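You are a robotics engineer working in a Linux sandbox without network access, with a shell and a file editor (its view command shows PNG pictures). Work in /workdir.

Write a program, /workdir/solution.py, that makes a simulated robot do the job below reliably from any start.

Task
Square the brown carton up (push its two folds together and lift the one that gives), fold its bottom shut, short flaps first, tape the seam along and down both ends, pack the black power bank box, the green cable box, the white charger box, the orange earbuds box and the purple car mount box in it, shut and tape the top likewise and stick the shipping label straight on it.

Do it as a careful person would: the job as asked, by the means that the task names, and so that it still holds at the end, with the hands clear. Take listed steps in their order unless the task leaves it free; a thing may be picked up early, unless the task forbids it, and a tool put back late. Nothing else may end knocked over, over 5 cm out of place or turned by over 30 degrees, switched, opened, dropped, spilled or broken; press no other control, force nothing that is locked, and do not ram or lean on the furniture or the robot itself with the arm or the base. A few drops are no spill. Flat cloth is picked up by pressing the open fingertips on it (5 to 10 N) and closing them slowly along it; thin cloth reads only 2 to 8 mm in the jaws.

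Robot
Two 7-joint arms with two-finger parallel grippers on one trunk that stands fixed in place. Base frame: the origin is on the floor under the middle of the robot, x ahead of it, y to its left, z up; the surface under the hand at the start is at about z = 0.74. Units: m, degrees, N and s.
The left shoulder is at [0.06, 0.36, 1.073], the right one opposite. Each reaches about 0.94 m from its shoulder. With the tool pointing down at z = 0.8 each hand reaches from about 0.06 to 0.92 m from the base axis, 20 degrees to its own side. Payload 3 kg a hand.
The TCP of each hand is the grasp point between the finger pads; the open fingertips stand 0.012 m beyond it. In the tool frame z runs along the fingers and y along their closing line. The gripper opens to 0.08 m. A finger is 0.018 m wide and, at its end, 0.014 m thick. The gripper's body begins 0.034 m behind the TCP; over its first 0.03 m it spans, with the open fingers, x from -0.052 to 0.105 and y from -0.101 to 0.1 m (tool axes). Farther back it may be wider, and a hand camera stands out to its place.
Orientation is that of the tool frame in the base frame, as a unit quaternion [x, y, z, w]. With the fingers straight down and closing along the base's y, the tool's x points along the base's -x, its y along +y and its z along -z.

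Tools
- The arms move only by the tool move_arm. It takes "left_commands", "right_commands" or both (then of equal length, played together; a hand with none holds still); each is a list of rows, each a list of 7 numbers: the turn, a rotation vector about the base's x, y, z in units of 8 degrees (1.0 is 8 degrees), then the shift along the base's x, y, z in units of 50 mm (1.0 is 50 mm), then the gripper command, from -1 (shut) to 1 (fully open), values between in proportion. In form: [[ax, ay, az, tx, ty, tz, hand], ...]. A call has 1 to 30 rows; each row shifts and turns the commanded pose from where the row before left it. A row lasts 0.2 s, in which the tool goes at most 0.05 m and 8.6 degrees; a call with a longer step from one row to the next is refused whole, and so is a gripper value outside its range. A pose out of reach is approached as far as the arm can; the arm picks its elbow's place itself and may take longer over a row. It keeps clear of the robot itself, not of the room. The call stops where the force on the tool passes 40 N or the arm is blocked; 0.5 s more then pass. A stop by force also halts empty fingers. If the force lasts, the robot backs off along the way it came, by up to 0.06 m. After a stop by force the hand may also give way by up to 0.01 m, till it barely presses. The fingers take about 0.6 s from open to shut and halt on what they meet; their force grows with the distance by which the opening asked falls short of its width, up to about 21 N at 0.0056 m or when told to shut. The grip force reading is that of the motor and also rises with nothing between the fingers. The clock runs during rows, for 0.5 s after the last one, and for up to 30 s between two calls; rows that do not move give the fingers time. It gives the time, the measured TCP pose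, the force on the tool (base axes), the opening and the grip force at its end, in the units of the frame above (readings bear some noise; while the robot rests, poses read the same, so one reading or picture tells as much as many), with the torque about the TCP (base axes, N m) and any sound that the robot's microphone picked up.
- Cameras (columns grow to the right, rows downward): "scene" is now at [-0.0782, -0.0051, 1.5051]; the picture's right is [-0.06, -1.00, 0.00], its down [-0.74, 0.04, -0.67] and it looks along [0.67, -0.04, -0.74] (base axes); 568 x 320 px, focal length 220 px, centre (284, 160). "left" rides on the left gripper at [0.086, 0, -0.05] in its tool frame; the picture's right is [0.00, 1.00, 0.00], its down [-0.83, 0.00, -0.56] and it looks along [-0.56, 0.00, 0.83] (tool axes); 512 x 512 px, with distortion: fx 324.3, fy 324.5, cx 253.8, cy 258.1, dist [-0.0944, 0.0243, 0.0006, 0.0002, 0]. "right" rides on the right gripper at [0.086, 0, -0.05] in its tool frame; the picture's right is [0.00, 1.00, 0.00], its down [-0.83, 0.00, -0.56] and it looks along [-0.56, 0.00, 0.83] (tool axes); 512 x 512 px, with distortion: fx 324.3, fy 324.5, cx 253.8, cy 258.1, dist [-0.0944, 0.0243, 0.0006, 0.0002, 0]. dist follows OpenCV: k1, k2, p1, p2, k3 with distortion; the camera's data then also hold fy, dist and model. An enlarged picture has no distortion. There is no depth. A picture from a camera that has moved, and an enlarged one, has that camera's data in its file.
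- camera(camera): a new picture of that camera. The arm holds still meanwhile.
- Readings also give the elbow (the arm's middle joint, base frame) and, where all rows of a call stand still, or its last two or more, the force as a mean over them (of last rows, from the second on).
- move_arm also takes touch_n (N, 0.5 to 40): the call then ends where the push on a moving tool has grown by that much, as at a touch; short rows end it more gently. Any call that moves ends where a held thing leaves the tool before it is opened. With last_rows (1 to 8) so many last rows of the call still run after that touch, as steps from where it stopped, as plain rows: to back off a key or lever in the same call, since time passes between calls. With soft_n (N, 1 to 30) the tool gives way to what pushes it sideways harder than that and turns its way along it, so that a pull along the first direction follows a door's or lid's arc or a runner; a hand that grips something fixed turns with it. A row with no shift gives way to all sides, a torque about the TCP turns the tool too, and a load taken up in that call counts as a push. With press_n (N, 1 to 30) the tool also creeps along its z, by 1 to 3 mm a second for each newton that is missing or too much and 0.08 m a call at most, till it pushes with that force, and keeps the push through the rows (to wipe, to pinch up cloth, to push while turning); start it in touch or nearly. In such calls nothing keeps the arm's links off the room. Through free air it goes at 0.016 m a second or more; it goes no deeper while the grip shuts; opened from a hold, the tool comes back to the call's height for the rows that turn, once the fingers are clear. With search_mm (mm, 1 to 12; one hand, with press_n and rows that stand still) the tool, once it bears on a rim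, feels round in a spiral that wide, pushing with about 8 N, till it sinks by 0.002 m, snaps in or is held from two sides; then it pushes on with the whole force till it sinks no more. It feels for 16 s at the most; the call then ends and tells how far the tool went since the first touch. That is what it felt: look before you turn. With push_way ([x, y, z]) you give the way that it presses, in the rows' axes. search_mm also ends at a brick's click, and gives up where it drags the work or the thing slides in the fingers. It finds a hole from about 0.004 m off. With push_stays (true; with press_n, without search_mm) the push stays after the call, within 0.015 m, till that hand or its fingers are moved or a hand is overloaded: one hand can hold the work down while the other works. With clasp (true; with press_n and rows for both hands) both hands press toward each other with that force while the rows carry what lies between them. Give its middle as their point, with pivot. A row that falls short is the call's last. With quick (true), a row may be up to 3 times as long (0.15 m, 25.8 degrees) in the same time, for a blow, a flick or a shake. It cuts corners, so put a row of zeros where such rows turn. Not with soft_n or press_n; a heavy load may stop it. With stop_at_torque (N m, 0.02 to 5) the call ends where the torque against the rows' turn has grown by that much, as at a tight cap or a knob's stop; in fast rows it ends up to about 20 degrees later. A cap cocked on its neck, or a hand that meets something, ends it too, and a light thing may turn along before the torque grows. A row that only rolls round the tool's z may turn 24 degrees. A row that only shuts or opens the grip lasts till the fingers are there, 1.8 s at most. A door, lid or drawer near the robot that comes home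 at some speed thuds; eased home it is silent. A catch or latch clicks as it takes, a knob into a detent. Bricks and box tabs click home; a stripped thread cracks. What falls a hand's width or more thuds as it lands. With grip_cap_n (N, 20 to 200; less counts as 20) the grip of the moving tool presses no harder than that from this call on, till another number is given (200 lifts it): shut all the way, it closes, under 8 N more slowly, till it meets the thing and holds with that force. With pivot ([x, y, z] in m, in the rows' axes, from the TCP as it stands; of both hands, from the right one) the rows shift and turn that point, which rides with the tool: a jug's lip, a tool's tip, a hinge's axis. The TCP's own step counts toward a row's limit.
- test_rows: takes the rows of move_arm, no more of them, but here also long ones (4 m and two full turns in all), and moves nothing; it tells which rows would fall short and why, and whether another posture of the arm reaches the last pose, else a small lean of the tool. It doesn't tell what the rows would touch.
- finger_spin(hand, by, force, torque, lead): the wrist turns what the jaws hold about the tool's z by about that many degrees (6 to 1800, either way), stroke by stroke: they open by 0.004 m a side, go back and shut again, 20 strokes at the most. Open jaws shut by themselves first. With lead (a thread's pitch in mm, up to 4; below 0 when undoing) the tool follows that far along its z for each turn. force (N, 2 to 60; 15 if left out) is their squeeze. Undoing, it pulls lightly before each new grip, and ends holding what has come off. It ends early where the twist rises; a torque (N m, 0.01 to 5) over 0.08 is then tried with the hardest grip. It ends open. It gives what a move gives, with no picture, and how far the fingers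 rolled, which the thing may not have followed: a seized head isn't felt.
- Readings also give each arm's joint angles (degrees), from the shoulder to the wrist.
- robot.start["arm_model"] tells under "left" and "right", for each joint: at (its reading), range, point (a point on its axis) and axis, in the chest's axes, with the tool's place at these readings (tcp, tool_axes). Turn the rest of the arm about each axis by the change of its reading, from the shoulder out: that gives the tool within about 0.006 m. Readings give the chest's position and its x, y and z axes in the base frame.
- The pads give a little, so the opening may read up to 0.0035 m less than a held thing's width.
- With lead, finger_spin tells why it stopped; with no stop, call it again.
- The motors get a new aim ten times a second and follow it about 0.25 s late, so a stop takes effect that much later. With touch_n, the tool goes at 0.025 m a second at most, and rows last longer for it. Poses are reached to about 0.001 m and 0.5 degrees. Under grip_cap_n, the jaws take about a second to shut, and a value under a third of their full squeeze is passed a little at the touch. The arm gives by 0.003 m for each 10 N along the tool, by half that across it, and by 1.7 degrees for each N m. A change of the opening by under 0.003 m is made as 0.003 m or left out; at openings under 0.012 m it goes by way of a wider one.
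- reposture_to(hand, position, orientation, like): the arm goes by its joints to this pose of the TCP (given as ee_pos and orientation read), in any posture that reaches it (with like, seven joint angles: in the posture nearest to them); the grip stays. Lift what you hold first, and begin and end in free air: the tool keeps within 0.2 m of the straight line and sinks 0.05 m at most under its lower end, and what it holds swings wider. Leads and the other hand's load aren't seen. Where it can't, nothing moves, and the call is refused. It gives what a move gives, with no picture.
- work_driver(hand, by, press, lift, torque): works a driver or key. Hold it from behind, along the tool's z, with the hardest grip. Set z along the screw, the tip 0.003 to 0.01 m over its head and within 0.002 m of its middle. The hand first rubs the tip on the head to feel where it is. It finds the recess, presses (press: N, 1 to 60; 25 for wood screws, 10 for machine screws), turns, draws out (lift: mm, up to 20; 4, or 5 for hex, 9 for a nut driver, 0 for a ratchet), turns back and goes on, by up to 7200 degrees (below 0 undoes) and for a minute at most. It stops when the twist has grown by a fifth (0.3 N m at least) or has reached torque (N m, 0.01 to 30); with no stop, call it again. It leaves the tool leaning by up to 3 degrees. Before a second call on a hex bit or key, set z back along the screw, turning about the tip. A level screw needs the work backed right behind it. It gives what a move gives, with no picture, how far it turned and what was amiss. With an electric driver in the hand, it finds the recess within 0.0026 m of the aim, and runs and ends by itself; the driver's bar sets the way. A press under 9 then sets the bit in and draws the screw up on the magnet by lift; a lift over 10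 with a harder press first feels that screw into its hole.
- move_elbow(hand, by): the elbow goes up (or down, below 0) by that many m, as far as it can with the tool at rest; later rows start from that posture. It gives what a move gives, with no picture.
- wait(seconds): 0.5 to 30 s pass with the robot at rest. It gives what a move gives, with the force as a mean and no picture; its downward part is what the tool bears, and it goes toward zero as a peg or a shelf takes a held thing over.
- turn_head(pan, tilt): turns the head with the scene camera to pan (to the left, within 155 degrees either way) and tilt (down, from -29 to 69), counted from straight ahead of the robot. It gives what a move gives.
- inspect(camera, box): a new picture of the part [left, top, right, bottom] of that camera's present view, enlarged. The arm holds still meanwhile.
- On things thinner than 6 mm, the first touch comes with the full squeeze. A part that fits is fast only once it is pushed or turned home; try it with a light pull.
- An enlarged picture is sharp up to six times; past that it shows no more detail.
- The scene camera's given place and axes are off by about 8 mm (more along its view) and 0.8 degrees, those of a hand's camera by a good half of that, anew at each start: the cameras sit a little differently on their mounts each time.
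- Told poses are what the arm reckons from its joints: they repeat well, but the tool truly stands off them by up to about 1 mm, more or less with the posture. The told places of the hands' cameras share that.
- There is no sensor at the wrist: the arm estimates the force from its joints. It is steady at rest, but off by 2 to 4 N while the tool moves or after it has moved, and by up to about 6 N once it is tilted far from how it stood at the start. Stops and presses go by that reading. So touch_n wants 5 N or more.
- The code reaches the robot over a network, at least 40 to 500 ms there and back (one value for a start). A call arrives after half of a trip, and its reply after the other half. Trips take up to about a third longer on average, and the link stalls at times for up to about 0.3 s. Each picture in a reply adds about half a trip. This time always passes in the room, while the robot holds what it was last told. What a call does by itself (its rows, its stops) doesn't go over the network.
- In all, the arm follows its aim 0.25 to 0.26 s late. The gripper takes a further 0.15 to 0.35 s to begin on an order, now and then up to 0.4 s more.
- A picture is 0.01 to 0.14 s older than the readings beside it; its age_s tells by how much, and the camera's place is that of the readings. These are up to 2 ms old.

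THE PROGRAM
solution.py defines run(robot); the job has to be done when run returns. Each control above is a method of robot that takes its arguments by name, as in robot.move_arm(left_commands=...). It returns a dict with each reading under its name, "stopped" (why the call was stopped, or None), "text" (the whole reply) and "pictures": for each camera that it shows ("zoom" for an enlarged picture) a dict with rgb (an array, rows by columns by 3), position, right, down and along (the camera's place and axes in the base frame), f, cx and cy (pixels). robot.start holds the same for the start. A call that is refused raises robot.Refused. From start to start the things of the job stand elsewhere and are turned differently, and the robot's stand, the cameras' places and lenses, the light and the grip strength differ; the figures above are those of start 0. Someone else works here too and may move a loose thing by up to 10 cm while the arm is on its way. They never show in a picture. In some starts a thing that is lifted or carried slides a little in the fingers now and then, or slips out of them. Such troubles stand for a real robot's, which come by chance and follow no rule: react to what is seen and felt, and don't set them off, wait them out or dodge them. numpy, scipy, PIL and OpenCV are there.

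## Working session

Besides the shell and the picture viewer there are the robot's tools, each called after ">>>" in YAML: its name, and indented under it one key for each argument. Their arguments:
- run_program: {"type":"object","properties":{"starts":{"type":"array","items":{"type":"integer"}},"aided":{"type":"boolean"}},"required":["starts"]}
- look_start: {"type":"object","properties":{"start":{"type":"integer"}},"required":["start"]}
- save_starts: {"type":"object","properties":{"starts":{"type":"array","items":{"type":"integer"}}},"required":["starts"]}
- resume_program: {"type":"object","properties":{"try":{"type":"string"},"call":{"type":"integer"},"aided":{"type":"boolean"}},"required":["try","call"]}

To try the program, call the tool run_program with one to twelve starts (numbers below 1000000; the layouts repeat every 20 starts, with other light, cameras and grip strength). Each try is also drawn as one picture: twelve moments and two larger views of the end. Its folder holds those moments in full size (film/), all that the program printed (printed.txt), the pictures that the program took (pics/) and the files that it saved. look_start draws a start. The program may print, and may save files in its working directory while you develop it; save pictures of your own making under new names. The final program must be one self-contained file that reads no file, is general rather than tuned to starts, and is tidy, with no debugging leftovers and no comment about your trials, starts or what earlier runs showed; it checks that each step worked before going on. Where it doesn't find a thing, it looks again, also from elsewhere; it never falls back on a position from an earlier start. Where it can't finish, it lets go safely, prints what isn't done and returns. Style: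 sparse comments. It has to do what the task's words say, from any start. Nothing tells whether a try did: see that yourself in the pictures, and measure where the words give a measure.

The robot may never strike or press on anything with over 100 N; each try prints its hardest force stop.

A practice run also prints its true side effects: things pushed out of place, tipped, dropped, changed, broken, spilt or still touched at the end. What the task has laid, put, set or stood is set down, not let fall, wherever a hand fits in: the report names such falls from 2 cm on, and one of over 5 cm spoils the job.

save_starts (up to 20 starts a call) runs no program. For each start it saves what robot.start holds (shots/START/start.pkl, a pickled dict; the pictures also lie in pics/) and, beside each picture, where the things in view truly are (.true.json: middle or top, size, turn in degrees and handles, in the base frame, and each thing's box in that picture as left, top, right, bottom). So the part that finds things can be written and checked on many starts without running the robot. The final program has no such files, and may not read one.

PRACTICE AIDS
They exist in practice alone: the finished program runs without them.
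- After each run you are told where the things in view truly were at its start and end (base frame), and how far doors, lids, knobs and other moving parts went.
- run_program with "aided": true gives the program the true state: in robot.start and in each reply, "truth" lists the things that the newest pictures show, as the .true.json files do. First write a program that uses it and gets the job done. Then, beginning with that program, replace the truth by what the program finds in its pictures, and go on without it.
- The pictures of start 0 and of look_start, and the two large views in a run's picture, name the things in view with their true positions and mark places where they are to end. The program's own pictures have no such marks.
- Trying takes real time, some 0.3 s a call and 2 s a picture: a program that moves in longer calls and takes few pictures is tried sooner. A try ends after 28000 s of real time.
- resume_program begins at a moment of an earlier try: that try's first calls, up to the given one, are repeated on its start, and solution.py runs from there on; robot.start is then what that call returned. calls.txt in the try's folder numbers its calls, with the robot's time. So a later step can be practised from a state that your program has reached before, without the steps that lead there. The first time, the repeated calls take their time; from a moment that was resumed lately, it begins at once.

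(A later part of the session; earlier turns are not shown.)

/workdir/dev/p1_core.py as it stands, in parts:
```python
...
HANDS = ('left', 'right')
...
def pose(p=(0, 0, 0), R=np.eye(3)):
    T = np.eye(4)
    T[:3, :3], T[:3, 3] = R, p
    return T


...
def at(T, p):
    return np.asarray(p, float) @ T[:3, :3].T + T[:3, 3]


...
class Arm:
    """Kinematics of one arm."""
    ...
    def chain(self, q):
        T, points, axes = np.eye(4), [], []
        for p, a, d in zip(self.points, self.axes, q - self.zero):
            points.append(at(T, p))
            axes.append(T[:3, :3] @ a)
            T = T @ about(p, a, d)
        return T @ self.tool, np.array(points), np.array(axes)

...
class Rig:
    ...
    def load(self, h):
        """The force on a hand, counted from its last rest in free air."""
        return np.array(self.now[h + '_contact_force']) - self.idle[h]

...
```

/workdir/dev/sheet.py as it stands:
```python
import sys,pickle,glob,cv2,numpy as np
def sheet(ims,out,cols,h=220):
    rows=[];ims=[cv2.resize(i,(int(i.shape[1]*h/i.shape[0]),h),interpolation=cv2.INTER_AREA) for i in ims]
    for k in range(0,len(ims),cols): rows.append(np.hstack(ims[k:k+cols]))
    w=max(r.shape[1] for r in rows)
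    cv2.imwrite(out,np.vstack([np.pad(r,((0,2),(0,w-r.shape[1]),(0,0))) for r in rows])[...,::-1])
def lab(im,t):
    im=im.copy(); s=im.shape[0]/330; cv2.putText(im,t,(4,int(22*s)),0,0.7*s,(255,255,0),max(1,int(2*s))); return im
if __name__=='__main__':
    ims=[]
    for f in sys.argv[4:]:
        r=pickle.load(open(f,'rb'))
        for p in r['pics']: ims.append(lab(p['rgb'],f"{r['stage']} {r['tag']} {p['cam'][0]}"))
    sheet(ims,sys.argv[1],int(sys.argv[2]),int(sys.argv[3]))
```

```bash
cd /workdir; sed -n 330,600p dev/p2_vision.py; cat dev/p4_dev.py
```

```text
            score = 4 * (inside / (l * w) - (around - inside) / (8 * (l + w + 8)))
            for axis, along, half in ((1, (1, w), l // 2), (0, (l, 1), w // 2)):
                side = self.edges(turned, axis, along)
                score += np.roll(side, half, axis) + np.roll(side, -half, axis)
            for _ in range(keep):
                _, best, _, spot = cv2.minMaxLoc(score)
                found.append((best, flat(*(M @ [*spot, 1] * self.CELL + self.corner), self.z, yaw)))
                cv2.circle(score, spot, 6, 0, -1)
        kept = []
        for _, T in sorted(found, key=lambda f: -f[0]):
            if len(kept) < keep and not any(close(T, other, 0.015, 20) for other in kept):
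                kept.append(T)
        return kept


def tones(log):
    r, g, b = np.moveaxis(log, -1, 0)
    return np.stack([g, r - g, b - g], -1)


def likeness(log, colour):
    """How near log colours are to a colour, from 0 to 1."""
    middle, spread = np.array(COLOURS[colour], np.float32)
    return np.exp(-0.5 * np.sum(((tones(log) - middle) / spread) ** 2, -1))


def arm_model(arm, joints, T, gap):
    """Rough shapes of an arm that may hide things."""
    points = arm.chain(joints)[1]
    limbs = [disc(pose(p, aim(q - p, [0.3, 0.5, 0.8])), 0, 0, 0.062, (-0.05, round(norm(q - p), 2) + 0.05))
             for p, q in ((points[1], points[3]), (points[3], points[5]))]
    fingers = [block(T @ pose(s * gap / 2 * Y, turn(Z, 90 - 90 * s)), (-0.011, 0.011), (0, wide), z)
               for s in SIDES for wide, z in ((0.017, (-0.012, 0.013)), (0.028, (-0.04, -0.012)))]
    return limbs + fingers + [block(T, (-0.033, 0.028), (-0.103, 0.103), (-0.11, -0.034)), disc(T, 0, 0, 0.055, (-0.3, -0.11))]


def tape_edges(view, K, x, z):
    """The contrast of two edges a tape's width apart, across the seam's line at x, z."""
    middle = np.array([x, 0, z])
    if hidden(view.origin, at(K, [middle]), view.screens + [slab(K, (2 * SIDE, 2 * END - 0.004, 0.1))])[0]:
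        return 0
    points = middle + np.linspace(-0.005, 0.005, 7)[:, None, None] * (X if z > 0 else Z) + np.linspace(-0.05, 0.05, 51)[:, None] * Y
    row = view.sample(view.pixels(at(K, points))).mean(0)
    step = np.nan_to_num(norm(row[4:] + row[3:-1] - row[1:-3] - row[:-4], axis=1)) / 2
    return max(np.minimum(step[:-k], step[k:]).max() for k in (23, 24, 25))


class Thing:
    """Something on the table: a coloured rectangle at some height gives guesses, its model the exact place."""
    SPANS = (0.012, 0.008, 4)

    def __init__(self, name, colour, size, z, least, model=None, offsets=(pose(),), yaws=range(-42, 43, 3)):
        self.name, self.colour, self.size, self.z, self.least = name, colour, size, z, least
        self.model, self.offsets, self.yaws = model or (lambda T: [slab(T, size)]), offsets, yaws
        self.place = None

    def near(self, views, T, rings=1, **options):
        p, score = search(views, lambda p: self.model(moved(T, p)), np.zeros(3), self.SPANS, rings, **options)
        return moved(T, p), score

    def within(self, views, xs, ys, rings=0):
        guesses = Plan(views, self.z, xs, ys).find(self.size, self.yaws, self.colour)
        return max((self.near(views, T @ offset, rings) for T in guesses for offset in self.offsets), key=lambda f: f[1])

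    def take(self, place, score):
        if score < self.least:
            raise Stuck(f'the {self.name} is not in sight')
        self.place = place
        return place


class Box(Thing):
    def __init__(self, name, mat):
        size, self.mat = BOXES[name], mat
        super().__init__(name, name.split()[0], size, mat.z + size[2], 0.85, partial(box_model, size=size),
                         (pose(), flat(0, 0, 0, 180)), range(-90, 90, 6))

    def near(self, views, T, rings=1):
        on_mat = (abs(at(inv(self.mat.place), T[:3, 3])[:2]) < np.divide(self.mat.size[1::-1], 2)).all()
        T = flat(*T[:2, 3], (self.mat.z if on_mat else TABLE) + self.size[2], yaw_of(T))
        return super().near(views, T, rings, merit=lambda solids: standing_out(views, solids[0]))

    def within(self, views, xs, ys, rings=1):
        return super().within(views, xs, ys, rings)


class Eyes(Rig):
    """Knows where things are. K is the carton's frame: at the middle of its upper rim, x along the seam."""
    # x, y, z, yaw and pitch of the left hand; the right one mirrors them
    LOOKOUTS = ((0.38, 0.45, 1.15, 0, 0), (0.58, 0.33, 1.07, 170, 15), (0.55, 0.3, 1.05, 90, 25),
                (0.5, 0.3, 1.05, 45, -15), (0.52, 0.3, 1.05, 0, 25), (0.38, 0.2, 1.15, 0, 0))

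    def __init__(self, robot):
        super().__init__(robot)
        self.head, self.fix = View('scene', robot.start['pictures']['scene']), dict.fromkeys(CAMERAS, np.zeros(6))
        self.mat = Thing('mat', 'blue', (0.23, 0.33, 0.008), TABLE + 0.008, 0.5)
        self.blank = Thing('flat carton', 'brown', (0.37, 0.253), TABLE + 0.009, 0.37, blank_model, [pose([0, 0.075, -0.009])])
        self.gun = Thing('tape gun', 'red', (0.022, 0.13), TABLE + 0.045, 0.55, gun_model,
                         [flat(0, 0, 0, yaw) @ pose([0.088, 0.0165, -0.016]) for yaw in (0, 180)], range(-90, 90, 5))
        self.label = Thing('label', 'white', (0.076, 0.114, 0), TABLE + 0.0755, 0.6)
        self.boxes = [Box(name, self.mat) for name in BOXES]

    def look(self, *hands, centre=None, half=0.17):
        """Views from those hands, and from the head round a centre."""
        pictures = [(h, self.call('camera', camera=h)['pictures'][h]) for h in hands]
        if centre is not None:
            reach = half * self.head.f / norm(centre - self.head.origin) * self.head.size / self.head.size[1]
            middle = np.clip(self.head.pixels(np.array(centre)), 20, self.head.size - 20)
            box = np.clip([middle - reach, middle + reach], 0, self.head.size).astype(int).ravel().tolist()
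            pictures.append(('scene', self.call('inspect', camera='scene', box=box)['pictures']['zoom']))
        arms = [s for h in HANDS for s in arm_model(self.arms[h], self.joints(h), self.tcp(h), self.gap(h))]
        return [View(camera, picture, self.fix[camera], arms) for camera, picture in pictures]

    def tour(self, hands, lookouts, up=0):
        views = []
        for x, y, z, yaw, pitch in lookouts:
            self.go(**{h: pose([x, s * y, z + up], turn(Z, -s * yaw) @ turn(Y, pitch) @ DOWN) for h, s in zip(HANDS, SIDES) if h in hands})
            views += self.look(*hands)
        return views

    def survey(self):
        views = []
        for up in (0, 0.06):
            views += self.tour(HANDS, self.LOOKOUTS[:1], up)
            for centre in ([0.6, 0.25, 0.76], [0.6, -0.25, 0.76], [0.85, 0.05, 0.85]):
                views += self.look(centre=centre, half=0.2 + up)
            views += self.tour(HANDS, self.LOOKOUTS[1:], up)
            try:
                return self.take_stock(views)
            except Stuck:
                if up:
                    raise

    def take_stock(self, views):
        self.fix = calibrate(views)
        M = self.mat.take(*self.mat.within(views, (0.2, 1), (0, 0.75)))
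        x, y = M[:2, 3]
        self.edge = Plan(views, TABLE, (x - 0.33, x - 0.14), (-0.45, 0.5)).front() - 0.002
        xs = self.edge - 0.08, self.edge + 0.45
        self.bound = at(M, [self.edge + 0.12 - x, -self.mat.size[0] / 2, 0])[1]
        self.lane = np.clip(0, self.bound - 0.27, self.bound - 0.21)
        self.blank.take(*self.blank.within(views, xs, (y - 0.7, y - 0.03)))
        G = self.gun.take(*self.gun.within(views, xs, (-0.75, y - 0.3)))
        self.label.take(*self.label.within(views, xs, (-0.8, G[1, 3] + 0.05)))
        for box in self.boxes:
            box.take(*box.within(views, (x - 0.22, x + 0.22), (y - 0.17, y + 0.17)))

    def see(self, thing, *hands, half=None):
        """Looks for a thing where it was; if it is not plainly there, round about."""
        x, y, z = thing.place[:3, 3]
        views = self.look(*hands, centre=half and [x, y, z], half=half)
        found = thing.near(views, thing.place)
        if found[1] < 1.2 * thing.least or not close(found[0], thing.place, 0.01, 6):
            views += self.look(centre=[x, y, z], half=0.25)
            reach = 0.13 + max(thing.size)
            found = max(thing.near(views, found[0]), thing.within(views, (x - reach, x + reach), (y - reach, y + reach)), key=lambda f: f[1])
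        return thing.take(*found)

    def find(self, thing, h):
        """Looks for a thing from where a hand is; failing that, from several places all over its side of the table."""
        with suppress(Stuck):
            return self.see(thing, h, half=0.17)
        self.one(h, raised(self.cmd[h], 1.0))
        views = self.tour([h], self.LOOKOUTS[:1]) + self.look(centre=thing.place[:3, 3], half=0.3)
        views += self.tour([h], self.LOOKOUTS[2:5], 0.03)
        ys = (-0.3, 0.75) if h == 'left' else (-0.8, 0.3)
        return thing.take(*thing.within(views, (self.edge - 0.08, self.edge + 0.5), ys))

    def is_still_there(self, thing, h):
        T, views = thing.place, self.look(h, centre=thing.place[:3, 3])
        p, share = fit(views, lambda p: thing.model(moved(T, p)), np.zeros(3), (0.008, 0.006, 4))
        return share > 0.48 and close(moved(T, p), T, 0.007, 6)

    def see_tube(self, T):
        """The opened carton lies on a short wall and leans; T is its middle once it is pushed upright."""
        def model(p):
            R = turn(X, p[3]) @ np.column_stack([Z, Y, -X])
            return carton_model(moved(T, p) @ pose([-0.0505, -0.007 - 0.1115 * sind(p[3]), 0.1115 * (cosd(p[3]) - 1)], R), p[3], [0] * 4, 0)

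        views = self.look(*HANDS, centre=T[:3, 3])
        for rings in (1, 4):
            p, share = search(views, model, np.array([0, 0, 0, -18]), (0.015, 0.015, 4, 10), rings)
            if share > 0.48:
                return moved(T, p)
        raise Stuck('the carton has not opened to a tube')

    def see_carton(self, *expected, hands=HANDS):
        """Finds the carton; its flaps may stand anywhere between as they were and as expected."""
        def model(p):
            return carton_model(moved(K, p), p[3], p[4:], 0 if K[2, 3] > TABLE + 0.14 else 90)

        K, spans, expected = self.K, (0.02, 0.02, 6, 3, 12, 12, 12, 12), np.r_[expected, self.flaps[len(expected):]]
        others = [(4 + k, angle) for k, (a, b) in enumerate(zip(self.flaps, expected))
                  for angle in np.linspace(a, b, int(abs(a - b) / 22) + 1, endpoint=False)]
        views = self.look(*hands, centre=K[:3, 3])
        for rings in (1, 4):
            p, share = search(views, model, np.r_[0, 0, 0, 0, expected], spans, rings)
            for k, angle in others:
                if abs(angle - p[k]) > 12:
                    other, better = fit(views, model, np.where(np.arange(8) == k, angle, p), np.r_[np.divide(spans[:4], 8), spans[4:]], (1, 0))
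                    if better > share + 0.02:
                        p, share = other, better
            if share > 0.53 and norm(p[:2]) < 0.025:
                break
            views += self.look(centre=K[:3, 3], half=0.25) if rings == 1 else []
        if share < 0.43:
            raise Stuck('the carton is not in sight')
        self.K, self.flaps = moved(K, p), list(p[4:])
        return views

    def in_hand(self, droop=None):
        """The TCP in the gun's frame."""
        return pose(self.held, turn(Y, -(self.droop if droop is None else droop)) @ DOWN)

    def see_held_gun(self):
        def model(p):
            return gun_model(T @ inv(pose([p[1], p[4] - 0.0165, p[2]], turn(Z, -p[3]) @ turn(Y, -p[0]) @ DOWN)))

        T, (u, _, w) = self.tcp('right'), self.held
        views = self.look('right', centre=(T @ inv(self.in_hand()))[:3, 3], half=0.22)
        fits = [fit(views, model, [droop, u + du, w, 0, 0], (8, 0.008, 0.005, 0.7, 0.002))
                for droop in (self.droop, -15, 0, 12, 24) for du in (0, -0.01)]
        p, share = max(fits, key=lambda f: f[1])
        if share < 0.45 or not self.holds('right', 0.022):
            raise Stuck('the tape gun does not sit in the hand')
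        self.held, self.droop = np.array([p[1], -0.0165, p[2]]), p[0]

    def sees_inside(self, box, views):
        """Whether the carton's mouth shows enough of a box's colour."""
        x, y = np.meshgrid(np.arange(-0.1, 0.1, 0.0025), np.arange(-0.06, 0.07, 0.0025))
        points = at(self.K, np.dstack([x, y, np.full_like(x, -0.05)]))
        areas = [np.sum(likeness(view.sample(view.pixels(points)), box.colour) > 0.3) * 0.0025 ** 2 for view in views]
        return max(areas) > 0.18 * box.size[0] * box.size[1]

    def see_tape(self):
        """Whether tape shows at each of some spots along the seam, and down the ends."""
        self.flaps[:2] = 50, 50
        views = self.see_carton(90, 90)
        self.go(self.K @ pose([0.095, 0.12, 0.08], aim(-Z, X + 0.7 * Y)), over=self.K[2, 3] + 0.16)
        views += self.look('left')
        self.park('left')
        along, ends = ([max(tape_edges(view, self.K, x, z) for view in views) > 0.075 for x, z in spots]
                       for spots in (product(np.linspace(-0.1, 0.1, 9), [0.003]), product((-END, END), (-0.015, -0.033))))
        if sum(along) > 2:
            self.flaps = [90] * 4
        return along, ends

    def see_held_label(self, S):
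        """How the label hangs off the place S that it is meant for."""
        def model(p):
            return label_model(S @ flat(p[0], p[1], p[4], p[2]) @ pose(R=turn(X, p[5])), p[3])

        views = self.look('left', centre=S[:3, 3], half=0.12)
        p, share = max((search(views, model, np.array([0, 0, yaw, 21, 0.044, -16.5]), (0.005, 0.005, 5, 4, 0.002, 2))
                        for yaw in (0, -10, 10)), key=lambda f: f[1])
        if share < 0.55:
            raise Stuck('the label is not in the hand')
        return flat(p[0], p[1], 0, p[2]) if share > 0.78 else pose()

    def see_stuck_label(self, S):
        T, share = self.label.near(self.look('left', centre=S[:3, 3], half=0.12), S)
        if share < 0.55 or not close(T, S, 0.02, 8):
            raise Stuck('the label does not lie straight on the carton')


# ---- practice only: logging
import pickle, sys, time, traceback


def traced(name):
    def method(self, *a, **k):
        self.log('=====', name, getattr(a[0], 'name', '') if a else '', f'#{self.calls}', time.strftime('%H:%M:%S'))
        if name in ('square_up', 'shut_bottom', 'seal', 'flip', 'pack', 'shut_top', 'stick_label'):
            self.save(f'{self.calls}')
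        self.stage = name
        try:
            return getattr(super(Logged, self), name)(*a, **k)
        except Exception as e:
            if not hasattr(e, 'told'):
                e.told = True
                self.log('   !!', name, repr(e)[:200], '' if isinstance(e, Stuck) else traceback.format_exc()[-900:])
            raise
    return method


class Logged(Job):
    def __init__(self, robot):
        self.calls, self.truth, self.stage, self.pics = 0, {}, '', []
        self.file = open('log.txt', 'a')
        self.note(robot.start)
        super().__init__(robot)

    def log(self, *a):
        print(*a, file=self.file, flush=True)

    def note(self, r):
        for t in r.get('truth') or []:
            self.truth[t['name']] = dict(t, call=self.calls)

    def save(self, name):
        d = {k: v for k, v in self.__dict__.items() if k not in ('robot', 'arms', 'file', 'mat', 'blank', 'gun', 'label', 'boxes', 'head', 'pics', 'now')}
        pickle.dump((d, [t.place for t in (self.mat, self.blank, self.gun, self.label, *self.boxes)]), open(f'ck_{name}.pkl', 'wb'))

    def call(self, name, **kw):
        try:
            r = super().call(name, **kw)
        except Stuck as e:
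            self.log('   !!', e)
            raise
        self.calls += 1
        self.note(r)
        if name in ('camera', 'inspect'):
            self.pics.append(dict(list(r['pictures'].values())[0], cam=kw['camera']))
        if name == 'reposture_to':
            self.log(f'#{self.calls} repose', kw['hand'], np.round(kw['like']).astype(int).tolist(), np.round(self.joints(kw['hand'])).astype(int).tolist(), r['stopped'])
        extra = {k: str(v)[:150] for k, v in r.items() if not k.startswith(('left_', 'right_', 'chest', 'head', 'left joints', 'right joints', 'stopped in', 'stops so'))
                 and k not in ('time', 'text', 'pictures', 'truth', 'heard', 'camera', 'zoom') and v}
        if extra:
            self.log('   extra', extra)
        if r.get('heard') and not set(r['heard'].replace(',', ' ').split()) <= {'rip', 'snap'}:
            self.log(f"   !! #{self.calls} heard {r['heard']}")
        return r

    def move(self, left=None, right=None, **kw):
        ways = {h: w[-1] if isinstance(w, list) else w for h, w in zip(HANDS, (left, right)) if w is not None}
        for h in kw.get('grip') or {}:
            ways.setdefault(h, self.cmd[h])
        idle, failed = dict(self.idle), True
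        try:
            super().move(left, right, **kw)
            failed = False
        finally:
            f = sys._getframe(1)
            while f.f_code.co_name in ('pairs', 'one', 'go', 'grip', 'track', 'move'):
                f = f.f_back
            o = f"#{self.calls} t{self.now['time']:.0f} {f.f_code.co_name}:{f.f_lineno}"
            for h, goal in ways.items():
                T = self.tcp(h)
                e = np.round((T - goal)[:3, 3] * 1000).astype(int)
                F = np.array(self.now[h + '_contact_force']) - idle[h]
                o += f" | {h[0]} {np.round(T[:3, 3], 3).tolist()} e{e.tolist()} {apart(T, goal)[1]:.0f}d F{np.round(F, 1).tolist()} g{self.gap(h) * 1000:.1f}"
                if 'grip_cap_n' in kw:
                    o += f" N{self.now[h + '_grasp_force']}"
                if kw.get('free') or failed:
                    o += ' q' + str(np.round(self.joints(h)).astype(int).tolist())
            self.log(o.replace(', ', ','), self.heard.strip())

    def track(self, *marks, **kw):
        heard = super().track(*marks, **kw)
        self.log(f"      mark {np.round(self.mark, 4).tolist()} M{self.now['right_moment'][1]} tw{self.twist():.1f} {heard}")
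        return heard

    def look(self, *hands, **kw):
        first, self.pics = self.calls, []
        views = super().look(*hands, **kw)
        f = sys._getframe(1)
        pickle.dump(dict(tag=f.f_code.co_name, stage=self.stage, pics=self.pics, truth={n: t for n, t in self.truth.items() if t['call'] > first},
                         tcp={h: self.tcp(h) for h in HANDS}, joints={h: self.joints(h) for h in HANDS}, gap={h: self.gap(h) for h in HANDS},
                         fix=self.fix, guess=getattr(self, 'K', None), flaps=list(getattr(self, 'flaps', [])), held=getattr(self, 'held', None),
                         droop=getattr(self, 'droop', None), places={t.name: t.place for t in (self.mat, self.blank, self.gun, self.label, *self.boxes)}),
                    open(f'rec_{first:03d}_{f.f_code.co_name}.pkl', 'wb'))
        return views

    def true(self, name, since=8):
        t = self.truth.get({'flat carton': 'brown carton', 'tape gun': 'red tape gun', 'label': 'shipping label', 'mat': 'picking mat'}.get(name, name))
        return t if t and t['call'] > self.calls - since else None

    def tell(self, thing, since=8):
        t, T = self.true(thing.name, since), thing.place
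        if T is None:
            return f'{thing.name} none'
        o = f'{thing.name.split()[0]} {np.round(T[:2, 3], 3).tolist()} {yaw_of(T):.0f} s{getattr(thing, "score", 0):.2f}'
        if t:
            o += f" err {np.round((T[:2, 3] - t['centre'][:2]) * 1000).astype(int).tolist()} {(yaw_of(T) - t['yaw'] + 45) % 90 - 45:.1f} t{t['tilt']}"
        return o.replace(', ', ',')

    def take_stock(self, views):
        try:
            super().take_stock(views)
        finally:
            for t in (self.mat, self.blank, self.gun, self.label, *self.boxes):
                self.log('   stock', self.tell(t, 99))
            self.log('   stock', getattr(self, 'edge', None), getattr(self, 'bound', None))

    def see(self, thing, *hands, **kw):
        old = thing.place
        try:
            return super().see(thing, *hands, **kw)
        finally:
            self.log('   saw', self.tell(thing), '' if close(old, thing.place, 0.015, 8) else '!! moved %.3f %.0f' % apart(old, thing.place))

    def is_still_there(self, thing, h):
        ok = super().is_still_there(thing, h)
        self.log('   still', self.tell(thing), '' if ok else '!! no')
        return ok

    def see_tube(self, T):
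        found = super().see_tube(T)
        self.log('   tube', np.round((found - T)[:2, 3], 4), round(yaw_of(found) - yaw_of(T), 1))
        return found

    def see_carton(self, *a, **k):
        old, first = self.K, self.calls
        views = super().see_carton(*a, **k)
        o = f'   carton {np.round(self.K[:2, 3], 3).tolist()} {yaw_of(self.K):.1f} flaps {np.round(self.flaps).astype(int).tolist()} looks {len(views)}'
        seen = {n: t for n, t in self.truth.items() if t['call'] > first}
        if 'brown carton inside' in seen:
            t = seen['brown carton inside']
            D = inv(flat(*t['top'][:2], 0, (t['yaw'] + 90) % 180 - 90)) @ self.K
            o += f' err {np.round(D[:2, 3] * 1000).astype(int).tolist()} {yaw_of(D):.1f}'
        flaps = [None] * 4
        for n, f in seen.items():
            if n.endswith('flap') and ('bottom' in n) == (self.K[2, 3] > 0.88):
                c = at(inv(self.K), f.get('centre', f.get('top')))
                flaps[(0 if c[1] > 0 else 1) if 'back' in n or 'front' in n else (2 if c[0] < 0 else 3)] = round(f['now'])
        self.log((o + (f' true {flaps}' if seen else '')).replace(', ', ','), '' if close(old, self.K, 0.02, 6) else '!! moved %.3f %.0f' % apart(old, self.K))
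        return views

    def see_held_gun(self):
        super().see_held_gun()
        o, t = f'   held {np.round(self.held * 1000, 1).tolist()} {self.droop:.1f}', self.true('tape gun', 3)
        if t:
            T, c, h = self.tcp('right'), np.array(t['centre']), np.array(t['handles'][0])
            v = T[:3, 1]
            u = unit(c - h - 0.0164 * v)
            for _ in range(3):
                v = unit(v - u * (u @ v))
                u = unit(c - h - 0.0164 * v)
            v = unit(v - u * (u @ v))
            g = inv(pose(c, np.column_stack([u, v, np.cross(u, v)]))) @ T
            o += f' true {np.round(g[:3, 3] * 1000, 1).tolist()} {np.degrees(np.arcsin(g[0, 2])):.1f}'
        self.log(o)

    def sees_inside(self, box, views):
        ok, t = super().sees_inside(box, views), self.true(box.name)
        self.log('   inside', box.colour, '' if ok else '!! no',
                 (np.round(at(inv(self.K), t['centre']) + 0.095 * Z, 3).tolist(), round(t['yaw'] - yaw_of(self.K)), t['tilt']) if t else '')
        return ok

    def see_tape(self):
        along, ends = super().see_tape()
        self.log('   tape', ''.join('.x'[int(k)] for k in along + ends), '' if all(along + ends) else '!!')
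        return along, ends

    def see_held_label(self, S):
        off, t = super().see_held_label(S), self.true('label')
        self.log('   label off', np.round(off[:2, 3], 3), round(yaw_of(off), 1), (np.round(at(inv(S), t['centre']), 3), round(t['yaw'] + 90 - yaw_of(S), 1)) if t else '')
        return off


for _name in ('survey square_up open_blank shut_bottom fold_shorts fold_longs seal take_gun tape_far_end make_room tape_near_end stow_gun '
              'flip splay pack shut_top unsplay take_label stick_label let_go step_back').split():
    setattr(Logged, _name, traced(_name))
_take = Thing.take


def _scored(self, place, score):
    self.score = score
    return _take(self, place, score)


Thing.take, Job = _scored, Logged
```

```bash
cd /workdir; for s in 106 110 118; do echo "== $s"; grep -n "stock [0-9]" runs/092_start$s/log.txt; grep -n -B14 -A2 "blocked" runs/092_start$s/log.txt | cut -c1-230 | head -22; done
```

```text
== 106
17:   stock 0.4775642238914894 0.29392769673207786
348-#362 t801 park:260 | r [0.421,-0.38,1.13] e[1,-1,0] 0d F[2.1,0.6,0.8] g0.0 q[-135,47,142,142,-27,79,22] 
349-#363 repose right [-12, -36, 8, 144, 5, 72, -8] [-12, -36, 7, 144, 5, 72, -8] None
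350-#364 t810 seize:905 | r [0.665,-0.247,0.848] e[0,1,0] 0d F[-0.1,1.7,2.5] g55.4 q[-1,34,16,104,-23,54,17] 
351-   saw tape [0.695,-0.226] 11 s0.78 err [0,-2] -0.1 t0 
352-#367 t813 seize:908 | r [0.666,-0.249,0.82] e[1,0,0] 0d F[-0.9,-0.3,0.0] g55.4 
353-#368 t816 feel:277 | r [0.666,-0.248,0.77] e[1,0,0] 0d F[0.1,0.3,1.3] g55.4 
354-   still tape [0.695,-0.226] 11 s0.78 err [0,-2] -0.1 t0 
355-#371 t820 seize:910 | r [0.666,-0.248,0.772] e[1,1,2] 1d F[-0.4,0.4,2.2] g23.7 N21.2 
356-#372 t823 lift_gun:1112 | r [0.666,-0.248,0.85] e[0,0,0] 0d F[-0.7,-2.0,-5.9] g22.1 
357-#373 t829 carry:1103 | r [0.65,-0.203,0.966] e[1,-1,1] 0d F[-0.1,-2.4,-8.1] g22.1 N21.2 q[-43,21,55,128,123,29,12] 
358-   held [-36.8, -16.5, 3.5] -11.7 true [-34.7, -15.9, 2.1] -11.8
359-#376 t834 carry:1103 | r [0.818,-0.191,0.957] e[-1,0,-1] 0d F[-3.0,-2.5,0.2] g22.1 N21.5 q[-32,61,45,86,83,57,83] 
360-   held [-33.3, -16.5, 1.1] -11.4 true [-34.3, -16.4, 2.6] -11.9
361-===== tape_far_end  #378 22:25:17
362:   extra {'stopped': 'stopped in row 7 (right hand): the arm was blocked; the commanded pose is now the measured one'}
363-#379 t838 tape_far_end:1181 | r [0.836,-0.12,0.892] e[-18,-68,7] 0d F[1.8,0.2,-1.9] g22.1 N20.9 q[-21,72,44,73,83,54,81] 
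364:   !! tape_far_end Stuck('stopped in row 7 (right hand): the arm was blocked; the commanded pose is now the measured one') 
365-===== stow_gun  #379 22:25:26
366-#380 t840 feel:277 | r [0.851,-0.125,0.892] e[0,-1,0] 0d F[-0.6,1.0,0.0] g22.1 
== 110
17:   stock 0.33215572150449824 0.183020222119177
340-#353 t606 park:260 | r [0.419,-0.381,1.13] e[-1,-1,0] 0d F[-1.4,-0.7,0.4] g0.0 q[-58,-52,42,142,32,82,-34] 
341-#354 repose right [-12, -36, 8, 144, 5, 72, -8] [-12, -36, 8, 144, 5, 72, -8] None
342-#355 t611 seize:905 | r [0.502,-0.36,0.848] e[0,0,0] 0d F[0.3,-0.3,0.1] g55.0 q[-14,11,15,142,-22,38,14] 
343-   saw tape [0.533,-0.339] 7 s0.71 err [0,0] 0.5 t0 
344-#358 t613 seize:908 | r [0.503,-0.36,0.82] e[0,0,0] 0d F[-0.7,0.0,-0.3] g55.0 
345-#359 t615 feel:277 | r [0.503,-0.36,0.771] e[0,0,1] 0d F[0.0,-0.8,0.0] g55.0 
346-   still tape [0.533,-0.339] 7 s0.71 err [0,0] 0.5 t0 
347-#362 t617 seize:910 | r [0.503,-0.359,0.773] e[0,1,3] 0d F[-1.3,-0.2,4.0] g23.8 N29.4 
348-#363 t620 lift_gun:1112 | r [0.503,-0.36,0.85] e[0,0,0] 0d F[-0.7,0.6,-4.5] g22.0 
349-#364 t625 carry:1103 | r [0.582,-0.315,0.966] e[0,0,1] 0d F[-0.9,-1.0,-2.1] g22.0 N29.1 q[-29,2,24,145,111,50,23] 
350-   held [-36.5, -16.5, 3.6] -17.3 true [-36.0, -16.4, 2.0] -17.8
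351-#367 t629 carry:1103 | r [0.682,-0.236,0.964] e[0,1,-1] 0d F[1.1,-0.1,0.4] g22.0 N29.0 q[-36,36,32,120,104,76,68] 
352-   held [-33.8, -16.5, 0.7] -17.0 true [-35.6, -16.8, 1.2] -17.8
353-===== tape_far_end  #369 22:17:35
354:   extra {'stopped': 'stopped in row 5 (right hand): the arm was blocked; the commanded pose is now the measured one'}
355-#370 t631 tape_far_end:1181 | r [0.686,-0.217,0.905] e[-33,-117,20] 0d F[-1.9,-1.9,-1.6] g22.0 N29.1 q[-32,46,30,115,103,76,63] 
356:   !! tape_far_end Stuck('stopped in row 5 (right hand): the arm was blocked; the commanded pose is now the measured one') 
357-===== stow_gun  #370 22:17:43
358-   extra {'stopped': 'stopped in row 29 (right hand): the held thing left the tool; the commanded pose is now the measured one'}
== 118
17:   stock 0.47932215333614714 0.19039878081540285
336-#352 t699 park:260 | r [0.42,-0.379,1.13] e[0,1,1] 0d F[-0.3,-0.4,-3.7] g0.0 q[-72,-63,48,140,42,91,-43] 
337-#353 repose right [-12, -36, 8, 144, 5, 72, -8] [-12, -36, 8, 144, 5, 72, -8] None
338-#354 t705 seize:905 | r [0.653,-0.336,0.848] e[0,0,0] 0d F[-2.5,-1.9,0.0] g54.8 q[-7,31,12,110,-22,51,12] 
339-   saw tape [0.684,-0.316] 8 s0.72 err [-1,-2] -0.4 t0 
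340-#357 t708 seize:908 | r [0.654,-0.337,0.82] e[0,0,0] 0d F[1.4,1.4,1.6] g54.8 
341-#358 t710 feel:277 | r [0.654,-0.337,0.77] e[0,0,0] 0d F[1.0,0.7,1.3] g54.8 
342-   still tape [0.684,-0.316] 8 s0.72 err [-1,-2] -0.4 t0 
343-#361 t714 seize:910 | r [0.654,-0.336,0.772] e[0,0,2] 1d F[0.3,0.0,4.4] g23.8 N27.1 
344-#362 t716 lift_gun:1112 | r [0.653,-0.337,0.85] e[-1,-1,0] 0d F[0.4,0.2,-3.5] g22.0 
345-#363 t722 carry:1103 | r [0.648,-0.291,0.965] e[0,0,0] 0d F[-0.2,-1.0,-6.2] g22.0 N27.0 q[-40,14,40,132,111,40,22] 
346-   held [-38.3, -16.5, 3.4] -13.8 true [-37.0, -17.2, 0.4] -13.6
347-#366 t726 carry:1103 | r [0.812,-0.221,0.96] e[0,0,0] 1d F[1.2,0.1,2.4] g22.0 N27.4 q[-31,57,38,86,86,65,84] 
348-   held [-38.5, -16.5, 2.4] -14.3 true [-37.7, -16.5, 1.6] -13.3
349-===== tape_far_end  #368 22:20:44
350:   extra {'stopped': 'stopped in row 5 (right hand): the arm was blocked; the commanded pose is now the measured one'}
351-#369 t729 tape_far_end:1181 | r [0.821,-0.193,0.9] e[-22,-110,12] 1d F[-0.8,2.6,1.5] g22.0 N27.1 q[-26,67,37,80,86,64,80] 
352:   !! tape_far_end Stuck('stopped in row 5 (right hand): the arm was blocked; the commanded pose is now the measured one') 
353-===== stow_gun  #369 22:20:52
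354-#370 t735 carry:1103 | r [0.647,-0.338,0.858] e[-2,-1,0] 0d F[0.2,1.7,-0.2] g22.0 N27.3 q[-7,25,10,119,-16,37,7] 
--
371-===== take_gun  #389 22:23:02
372-#390 t780 park:260 | r [0.42,-0.38,1.13] e[0,0,0] 0d F[0.8,-1.5,-0.8] g50.0 q[-12,-36,7,144,4,72,-7] 
```

```bash
cd /workdir; for s in 102 107 111 115 116 119 ; do echo "== $s"; grep -n "stock [0-9]" runs/092_start$s/log.txt; grep -n -B3 -A1 "===== tape_far_end" runs/092_start$s/log.txt | cut -c1-200 | tail -5; done; ls runs/092_start106 | head -30; ls runs/092_start106/film
```

```text
== 102
17:   stock 0.42758019211415316 0.2897205115400471
353-   held [-44.9, -16.5, 3.1] -12.6 true [-44.7, -16.7, 2.8] -12.0
354-#376 t791 carry:1103 | r [0.785,-0.182,0.96] e[0,1,0] 1d F[0.3,0.3,0.1] g22.0 N27.4 q[-33,56,44,93,85,60,80] 
355-   held [-44.9, -16.5, 2.3] -12.5 true [-45.2, -17.4, 2.0] -11.8
356:===== tape_far_end  #378 22:22:13
357-#379 t795 tape_far_end:1181 | r [0.815,-0.045,0.893] e[0,1,0] 1d F[-0.2,-0.2,1.2] g22.0 N27.3 q[-15,72,44,73,88,52,78] 
== 107
17:   stock 0.4278767614926818 0.19995383713091863
350-   held [-32.7, -16.5, 0.1] -8.6 true [-33.2, -17.3, -0.1] -9.0
351-#369 t634 carry:1103 | r [0.787,-0.205,0.954] e[0,-1,0] 0d F[-1.0,0.4,-2.7] g21.8 N29.0 q[-31,55,38,90,82,65,85] 
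352-   held [-32.6, -16.5, 1.6] -9.7 true [-32.8, -17.1, 0.4] -8.5
353:===== tape_far_end  #371 22:17:16
354-#372 t636 tape_far_end:1181 | r [0.814,-0.068,0.884] e[0,1,0] 0d F[-0.7,-0.7,0.0] g21.8 N29.1 q[-15,70,39,73,85,56,81] 
== 111
17:   stock 0.42839121193765034 0.24131894743582577
351-   held [-41.6, -16.5, 4.0] -14.3 true [-42.3, -16.6, 2.7] -14.2
352-#374 t655 carry:1103 | r [0.809,-0.193,0.961] e[-1,0,0] 1d F[-1.1,0.0,-1.1] g21.9 N30.0 q[-29,58,39,86,86,64,84] 
353-   held [-41.6, -16.5, 2.6] -13.7 true [-42.4, -17.0, 2.3] -14.3
354:===== tape_far_end  #376 22:19:19
355-#377 t658 tape_far_end:1181 | r [0.838,-0.054,0.89] e[1,0,0] 0d F[-0.1,-0.8,1.6] g22.1 N18.1 q[-12,75,39,65,87,56,82] 
== 115
17:   stock 0.42939527935657124 0.34118252659669784
351-   held [-37.8, -16.5, 3.6] -7.8 true [-39.6, -17.1, 1.3] -7.6
352-#374 t689 carry:1103 | r [0.795,-0.124,0.954] e[0,1,1] 0d F[-1.0,-1.1,0.6] g22.0 N23.9 q[-29,62,48,87,77,53,85] 
353-   held [-37.4, -16.5, 1.6] -6.6 true [-39.4, -16.8, 1.8] -7.4
354:===== tape_far_end  #376 22:19:35
355-#377 t692 tape_far_end:1181 | r [0.822,0.015,0.887] e[-1,1,0] 1d F[0.2,0.3,-2.0] g22.0 N23.7 q[-8,78,46,61,75,48,88] 
== 116
17:   stock 0.27913083095175883 0.18948595865086248
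354-   held [-42.8, -16.5, -2.5] -16.6 true [-41.5, -17.4, -1.1] -16.5
355-#375 t680 carry:1103 | r [0.652,-0.211,0.965] e[0,1,1] 1d F[0.6,1.2,-0.5] g21.9 N39.0 q[-31,33,28,123,103,80,68] 
356-   held [-41.3, -16.5, -3.9] -16.1 true [-39.9, -19.0, -2.1] -15.8
357:===== tape_far_end  #377 22:19:06
358-#378 t683 tape_far_end:1181 | r [0.678,-0.073,0.89] e[0,0,-1] 0d F[-0.1,-0.3,1.2] g21.9 N23.4 q[-18,50,32,110,110,70,59] 
== 119
17:   stock 0.2250961646726319 0.18824492252704098
86-   held [-33.4, -16.5, 0.6] -10.2 true [-33.0, -16.6, -0.0] -9.7
87-#107 t201 carry:1103 | r [0.614,-0.202,0.977] e[1,0,0] 1d F[-2.4,-0.9,0.0] g22.0 N22.7 q[-36,28,33,128,96,79,71] 
88-   held [-33.5, -16.5, 0.6] -10.5 true [-33.1, -17.4, -0.4] -9.7
89:===== tape_far_end  #109 21:58:27
90-#110 t204 tape_far_end:1181 | r [0.636,-0.064,0.958] e[0,1,0] 1d F[0.3,0.4,0.4] g22.0 N23.6 q[-23,37,38,120,108,67,65] 
calls.txt
ck_163.pkl
ck_190.pkl
ck_21.pkl
ck_217.pkl
ck_244.pkl
ck_265.pkl
ck_292.pkl
ck_313.pkl
ck_361.pkl
ck_54.pkl
ck_85.pkl
film
film.png
log.txt
pics
printed.txt
rec_001_tour.pkl
rec_003_survey.pkl
rec_004_survey.pkl
rec_005_survey.pkl
rec_007_tour.pkl
rec_010_tour.pkl
rec_013_tour.pkl
rec_016_tour.pkl
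rec_019_tour.pkl
rec_022_see.pkl
rec_029_see.pkl
rec_041_see_tube.pkl
rec_051_see_carton.pkl
00_0s.png
01_35s.png
02_96s.png
03_139s.png
04_196s.png
05_276s.png
06_431s.png
07_593s.png
08_783s.png
09_922s.png
10_1090s.png
11_1216s.png
```

```bash
cd /workdir; cat dev/data.py | head -50; cat > tmp/links.py <<'EOF'
import sys, pickle, glob, numpy as np
sys.path.insert(0,'dev')
from p1_core import *
st = pickle.load(open(sorted(glob.glob('shots/*/start.pkl'))[0],'rb'))
chest = pose(st['chest position'], np.array(st['chest axes']).T)
arms = {h: Arm(st['arm_model'][h], chest) for h in HANDS}
def show(h,q):
    T,p,a = arms[h].chain(np.array(q,float))
    print(h,q,'tcp',np.round(T[:3,3],3),'z',np.round(T[:3,2],2),'y',np.round(T[:3,1],2))
    print('   elbow',np.round(p[3],3),'p4',np.round(p[4],3),'wrist',np.round(p[5],3),'p7',np.round(p[6],3))
    print('   body ends',np.round(at(T,[[0,.101,-.07],[0,-.101,-.07]]),3).tolist())
if __name__=='__main__':
    print(arms['right'].range)
    for q in ([-21,72,44,73,83,54,81],[-32,46,30,115,103,76,63],[-26,67,37,80,86,64,80],[-15,72,44,73,88,52,78],[-15,70,39,73,85,56,81],[-12,75,39,65,87,56,82],[-8,78,46,61,75,48,88],[-18,50,32,110,110,70,59]):
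        show('right',q)
    for s in (106,110,118,102,107,111,115,116,119):
        seen={}
        for f in sorted(glob.glob(f'runs/092_start{s}/rec_0[01]*.pkl')):
            seen.update(pickle.load(open(f,'rb'))['truth'])
        print(s,{k:(np.round(v.get('centre',v.get('top')),3).tolist(),v.get('size'),v.get('yaw')) for k,v in seen.items() if not 'flap' in k and 'box' not in k and 'carton' not in k})
EOF
python3 tmp/links.py
```

```text
import sys,pickle,glob,os,time; sys.path.insert(0,'/workdir/dev')
from p2_vision import *
from sheet import sheet,lab
np.set_printoptions(precision=4,suppress=True,linewidth=200)
RUNS=sorted(d for d in glob.glob('/workdir/runs/0[89]*_start*')+glob.glob('/workdir/runs/1*_start*') if len(glob.glob(d+'/rec_*survey.pkl'))>=8)
def recs(run,tag): return [dict(pickle.load(open(f,'rb')),file=f) for f in sorted(glob.glob(f'{run}/rec_*_{tag}.pkl'))]
def fix_of(run):
    f=run+'/fix.pkl'
    if not os.path.exists(f): pickle.dump(calibrate([View(p['cam'],p) for r in recs(run,'survey') for p in r['pics']]),open(f,'wb'))
    return pickle.load(open(f,'rb'))
_s0=pickle.load(open('/workdir/shots/0/start.pkl','rb'))
ARMS={h:Arm(_s0['arm_model'][h],pose(_s0['chest position'],np.array(_s0['chest axes']).T)) for h in HANDS}
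def views_of(r,fix):
    scr=[s for h in HANDS for s in arm_model(ARMS[h],r['joints'][h],r['tcp'][h],r['gap'][h])]
    return [View(p['cam'],p,fix[p['cam']],scr) for p in r['pics']]
def draw(v,solids,col=(0,255,0),im=None,up=2,screens=()):
    im=cv2.resize(v.rgb,None,fx=up,fy=up,interpolation=cv2.INTER_CUBIC) if im is None else im
    e=pieces_of(solids); ok=~hidden(v.origin,e.mean(1),solids+v.screens+list(screens)); px=v.pixels(e[ok])
    for a,b in px[v.shows(px,-50).all(1)]:
        a,b=a+.15*(b-a),b+.15*(a-b)
        cv2.line(im,tuple((((a+.5)*up-.5)*16).astype(int)),tuple((((b+.5)*up-.5)*16).astype(int)),col,1,cv2.LINE_AA,4)
    return im
def err(A,B):
    D=inv(B)@A; return np.r_[D[:2,3]*1000,yaw_of(D)].round(1)
def show(log): return np.clip(np.exp(np.nan_to_num(log))-12,0,255).astype(np.uint8)
def survey_of(run):
    fix=fix_of(run); R=recs(run,'survey'); t={}
    for r in R: t.update(r['truth'])
    return [v for r in R for v in views_of(r,fix)],t
def tag(run): return run[-11:].split('/')[-1].replace('_start','.')
def true_carton(r):
    seen,old=r['truth'],r['guess']; z=old[2,3]; flaps=[np.nan]*4; K=None; shear=np.nan
    if 'brown carton inside' in seen:
        t=seen['brown carton inside']; K=flat(*t['top'][:2],z,(t['yaw']+90)%180-90)
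    elif 'brown carton' in seen:
        t=seen['brown carton']; F=flat(*t['centre'][:2],z,(t['yaw']+90)%180-90); K=F@pose([0,-0.076*np.sign((inv(old)@F)[1,3]),0])
    if K is None: return None,flaps
    for n,f in seen.items():
        if n.endswith('flap'):
            c=at(inv(K),f.get('centre',f.get('top')))
            if ('bottom' in n)==(z>0.88): flaps[(0 if c[1]>0 else 1) if 'back' in n or 'front' in n else (2 if c[0]<0 else 3)]=f['now']
    return K,flaps
[[-164.  164.]
 [ -99.   99.]
 [-164.  164.]
 [   6.  174.]
 [-164.  164.]
 [ -33.  179.]
 [-209.  119.]]
right [-21, 72, 44, 73, 83, 54, 81] tcp [ 0.835 -0.112  0.899] z [0.38 0.91 0.15] y [ 0.69 -0.17 -0.71]
   elbow [ 0.378 -0.421  1.114] p4 [ 0.705 -0.291  0.939] wrist [ 0.705 -0.291  0.939] p7 [ 0.797 -0.203  0.884]
   body ends [[0.878, -0.193, 0.817], [0.739, -0.158, 0.96]]
right [-32, 46, 30, 115, 103, 76, 63] tcp [ 0.685 -0.215  0.903] z [0.46 0.86 0.21] y [ 0.68 -0.18 -0.71]
   elbow [ 0.317 -0.472  1.241] p4 [ 0.56  -0.398  0.942] wrist [ 0.56  -0.398  0.942] p7 [ 0.639 -0.301  0.882]
   body ends [[0.722, -0.294, 0.817], [0.584, -0.257, 0.96]]
right [-26, 67, 37, 80, 86, 64, 80] tcp [ 0.815 -0.186  0.891] z [0.38 0.91 0.18] y [ 0.69 -0.15 -0.71]
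   elbow [ 0.366 -0.454  1.136] p4 [ 0.687 -0.367  0.926] wrist [ 0.687 -0.367  0.926] p7 [ 0.778 -0.277  0.873]
   body ends [[0.859, -0.264, 0.807], [0.719, -0.234, 0.95]]
right [-15, 72, 44, 73, 88, 52, 78] tcp [ 0.816 -0.039  0.898] z [0.36 0.92 0.16] y [ 0.68 -0.14 -0.71]
   elbow [ 0.383 -0.387  1.114] p4 [ 0.694 -0.224  0.939] wrist [ 0.694 -0.224  0.939] p7 [ 0.78  -0.131  0.882]
   body ends [[0.86, -0.118, 0.814], [0.721, -0.089, 0.959]]
right [-15, 70, 39, 73, 85, 56, 81] tcp [ 0.816 -0.068  0.889] z [0.31 0.94 0.11] y [ 0.7  -0.15 -0.7 ]
   elbow [ 0.381 -0.392  1.121] p4 [ 0.699 -0.254  0.936] wrist [ 0.699 -0.254  0.936] p7 [ 0.785 -0.162  0.878]
   body ends [[0.865, -0.149, 0.811], [0.723, -0.119, 0.952]]
right [-12, 75, 39, 65, 87, 56, 82] tcp [ 0.839 -0.062  0.882] z [0.36 0.92 0.16] y [ 0.69 -0.15 -0.71]
   elbow [ 0.386 -0.376  1.093] p4 [ 0.712 -0.244  0.919] wrist [ 0.712 -0.244  0.919] p7 [ 0.803 -0.154  0.866]
   body ends [[0.884, -0.141, 0.8], [0.744, -0.112, 0.943]]
right [-8, 78, 46, 61, 75, 48, 88] tcp [0.825 0.01  0.887] z [0.28 0.96 0.08] y [ 0.69 -0.14 -0.71]
   elbow [ 0.386 -0.346  1.083] p4 [ 0.708 -0.176  0.935] wrist [ 0.708 -0.176  0.935] p7 [ 0.797 -0.086  0.879]
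   body ends [[0.875, -0.072, 0.81], [0.736, -0.043, 0.953]]
right [-18, 50, 32, 110, 110, 70, 59] tcp [ 0.675 -0.068  0.892] z [0.37 0.91 0.2 ] y [ 0.7  -0.13 -0.71]
   elbow [ 0.347 -0.407  1.223] p4 [ 0.573 -0.264  0.935] wrist [ 0.573 -0.264  0.935] p7 [ 0.638 -0.159  0.872]
   body ends [[0.719, -0.145, 0.807], [0.579, -0.118, 0.949]]
106 {'shipping label': ([0.693, -0.403, 0.815], [0.076, 0.114, 0.0], -85.0), 'picking mat': ([0.689, 0.408, 0.744], [0.23, 0.33, 0.008], -91.0), 'label feeder': ([0.719, -0.401, 0.777], [0.12, 0.118, 0.075], -85.0), 'red tape gun': ([0.695, -0.22, 0.769], [0.307, 0.125, 0.058], 10.0)}
110 {'shipping label': ([0.519, -0.503, 0.815], [0.076, 0.114, 0.0], -92.0), 'red tape gun': ([0.531, -0.335, 0.769], [0.307, 0.125, 0.058], 7.0), 'label feeder': ([0.545, -0.504, 0.777], [0.12, 0.118, 0.075], -92.0), 'picking mat': ([0.522, 0.304, 0.744], [0.23, 0.33, 0.008], -85.0), 'blue polishing cloth': ([0.808, 0.474, 0.758], None, None)}
118 {'shipping label': ([0.674, -0.495, 0.815], [0.076, 0.114, 0.0], -90.0), 'picking mat': ([0.69, 0.308, 0.744], [0.23, 0.33, 0.008], -88.0), 'red tape gun': ([0.691, -0.31, 0.769], [0.307, 0.125, 0.058], 8.0), 'label feeder': ([0.7, -0.495, 0.777], [0.12, 0.118, 0.075], -90.0)}
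102 {'shipping label': ([0.624, -0.395, 0.815], [0.076, 0.114, 0.0], -90.0), 'picking mat': ([0.635, 0.405, 0.744], [0.23, 0.33, 0.008], -90.0), 'red tape gun': ([0.63, -0.235, 0.769], [0.307, 0.125, 0.058], 10.0), 'label feeder': ([0.65, -0.395, 0.777], [0.12, 0.118, 0.075], -90.0)}
107 {'shipping label': ([0.623, -0.502, 0.815], [0.076, 0.114, 0.0], -92.0), 'picking mat': ([0.63, 0.306, 0.744], [0.23, 0.33, 0.008], -95.0), 'red tape gun': ([0.639, -0.301, 0.769], [0.307, 0.125, 0.058], 8.0), 'label feeder': ([0.649, -0.503, 0.777], [0.12, 0.118, 0.075], -92.0)}
111 {'shipping label': ([0.624, -0.445, 0.815], [0.076, 0.114, 0.0], -90.0), 'picking mat': ([0.635, 0.355, 0.744], [0.23, 0.33, 0.008], -90.0), 'red tape gun': ([0.63, -0.285, 0.769], [0.307, 0.125, 0.058], 10.0), 'label feeder': ([0.65, -0.445, 0.777], [0.12, 0.118, 0.075], -90.0)}
115 {'shipping label': ([0.624, -0.345, 0.815], [0.076, 0.114, 0.0], -90.0), 'picking mat': ([0.635, 0.455, 0.744], [0.23, 0.33, 0.008], -90.0), 'red tape gun': ([0.633, -0.175, 0.769], [0.307, 0.125, 0.058], 8.0), 'label feeder': ([0.65, -0.345, 0.777], [0.12, 0.118, 0.075], -90.0)}
116 {'shipping label': ([0.474, -0.495, 0.815], [0.076, 0.114, 0.0], -90.0), 'picking mat': ([0.485, 0.305, 0.744], [0.23, 0.33, 0.008], -90.0), 'red tape gun': ([0.48, -0.335, 0.769], [0.307, 0.125, 0.058], 10.0), 'label feeder': ([0.5, -0.495, 0.777], [0.12, 0.118, 0.075], -90.0), 'blue polishing cloth': ([0.759, 0.474, 0.758], None, None)}
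119 {'shipping label': ([0.5, -0.502, 0.815], [0.076, 0.114, 0.0], -88.0), 'red tape gun': ([0.539, -0.305, 0.769], [0.307, 0.125, 0.058], 11.0), 'label feeder': ([0.526, -0.501, 0.777], [0.12, 0.118, 0.075], -88.0), 'picking mat': ([0.53, 0.306, 0.744], [0.23, 0.33, 0.008], -89.0)}
```

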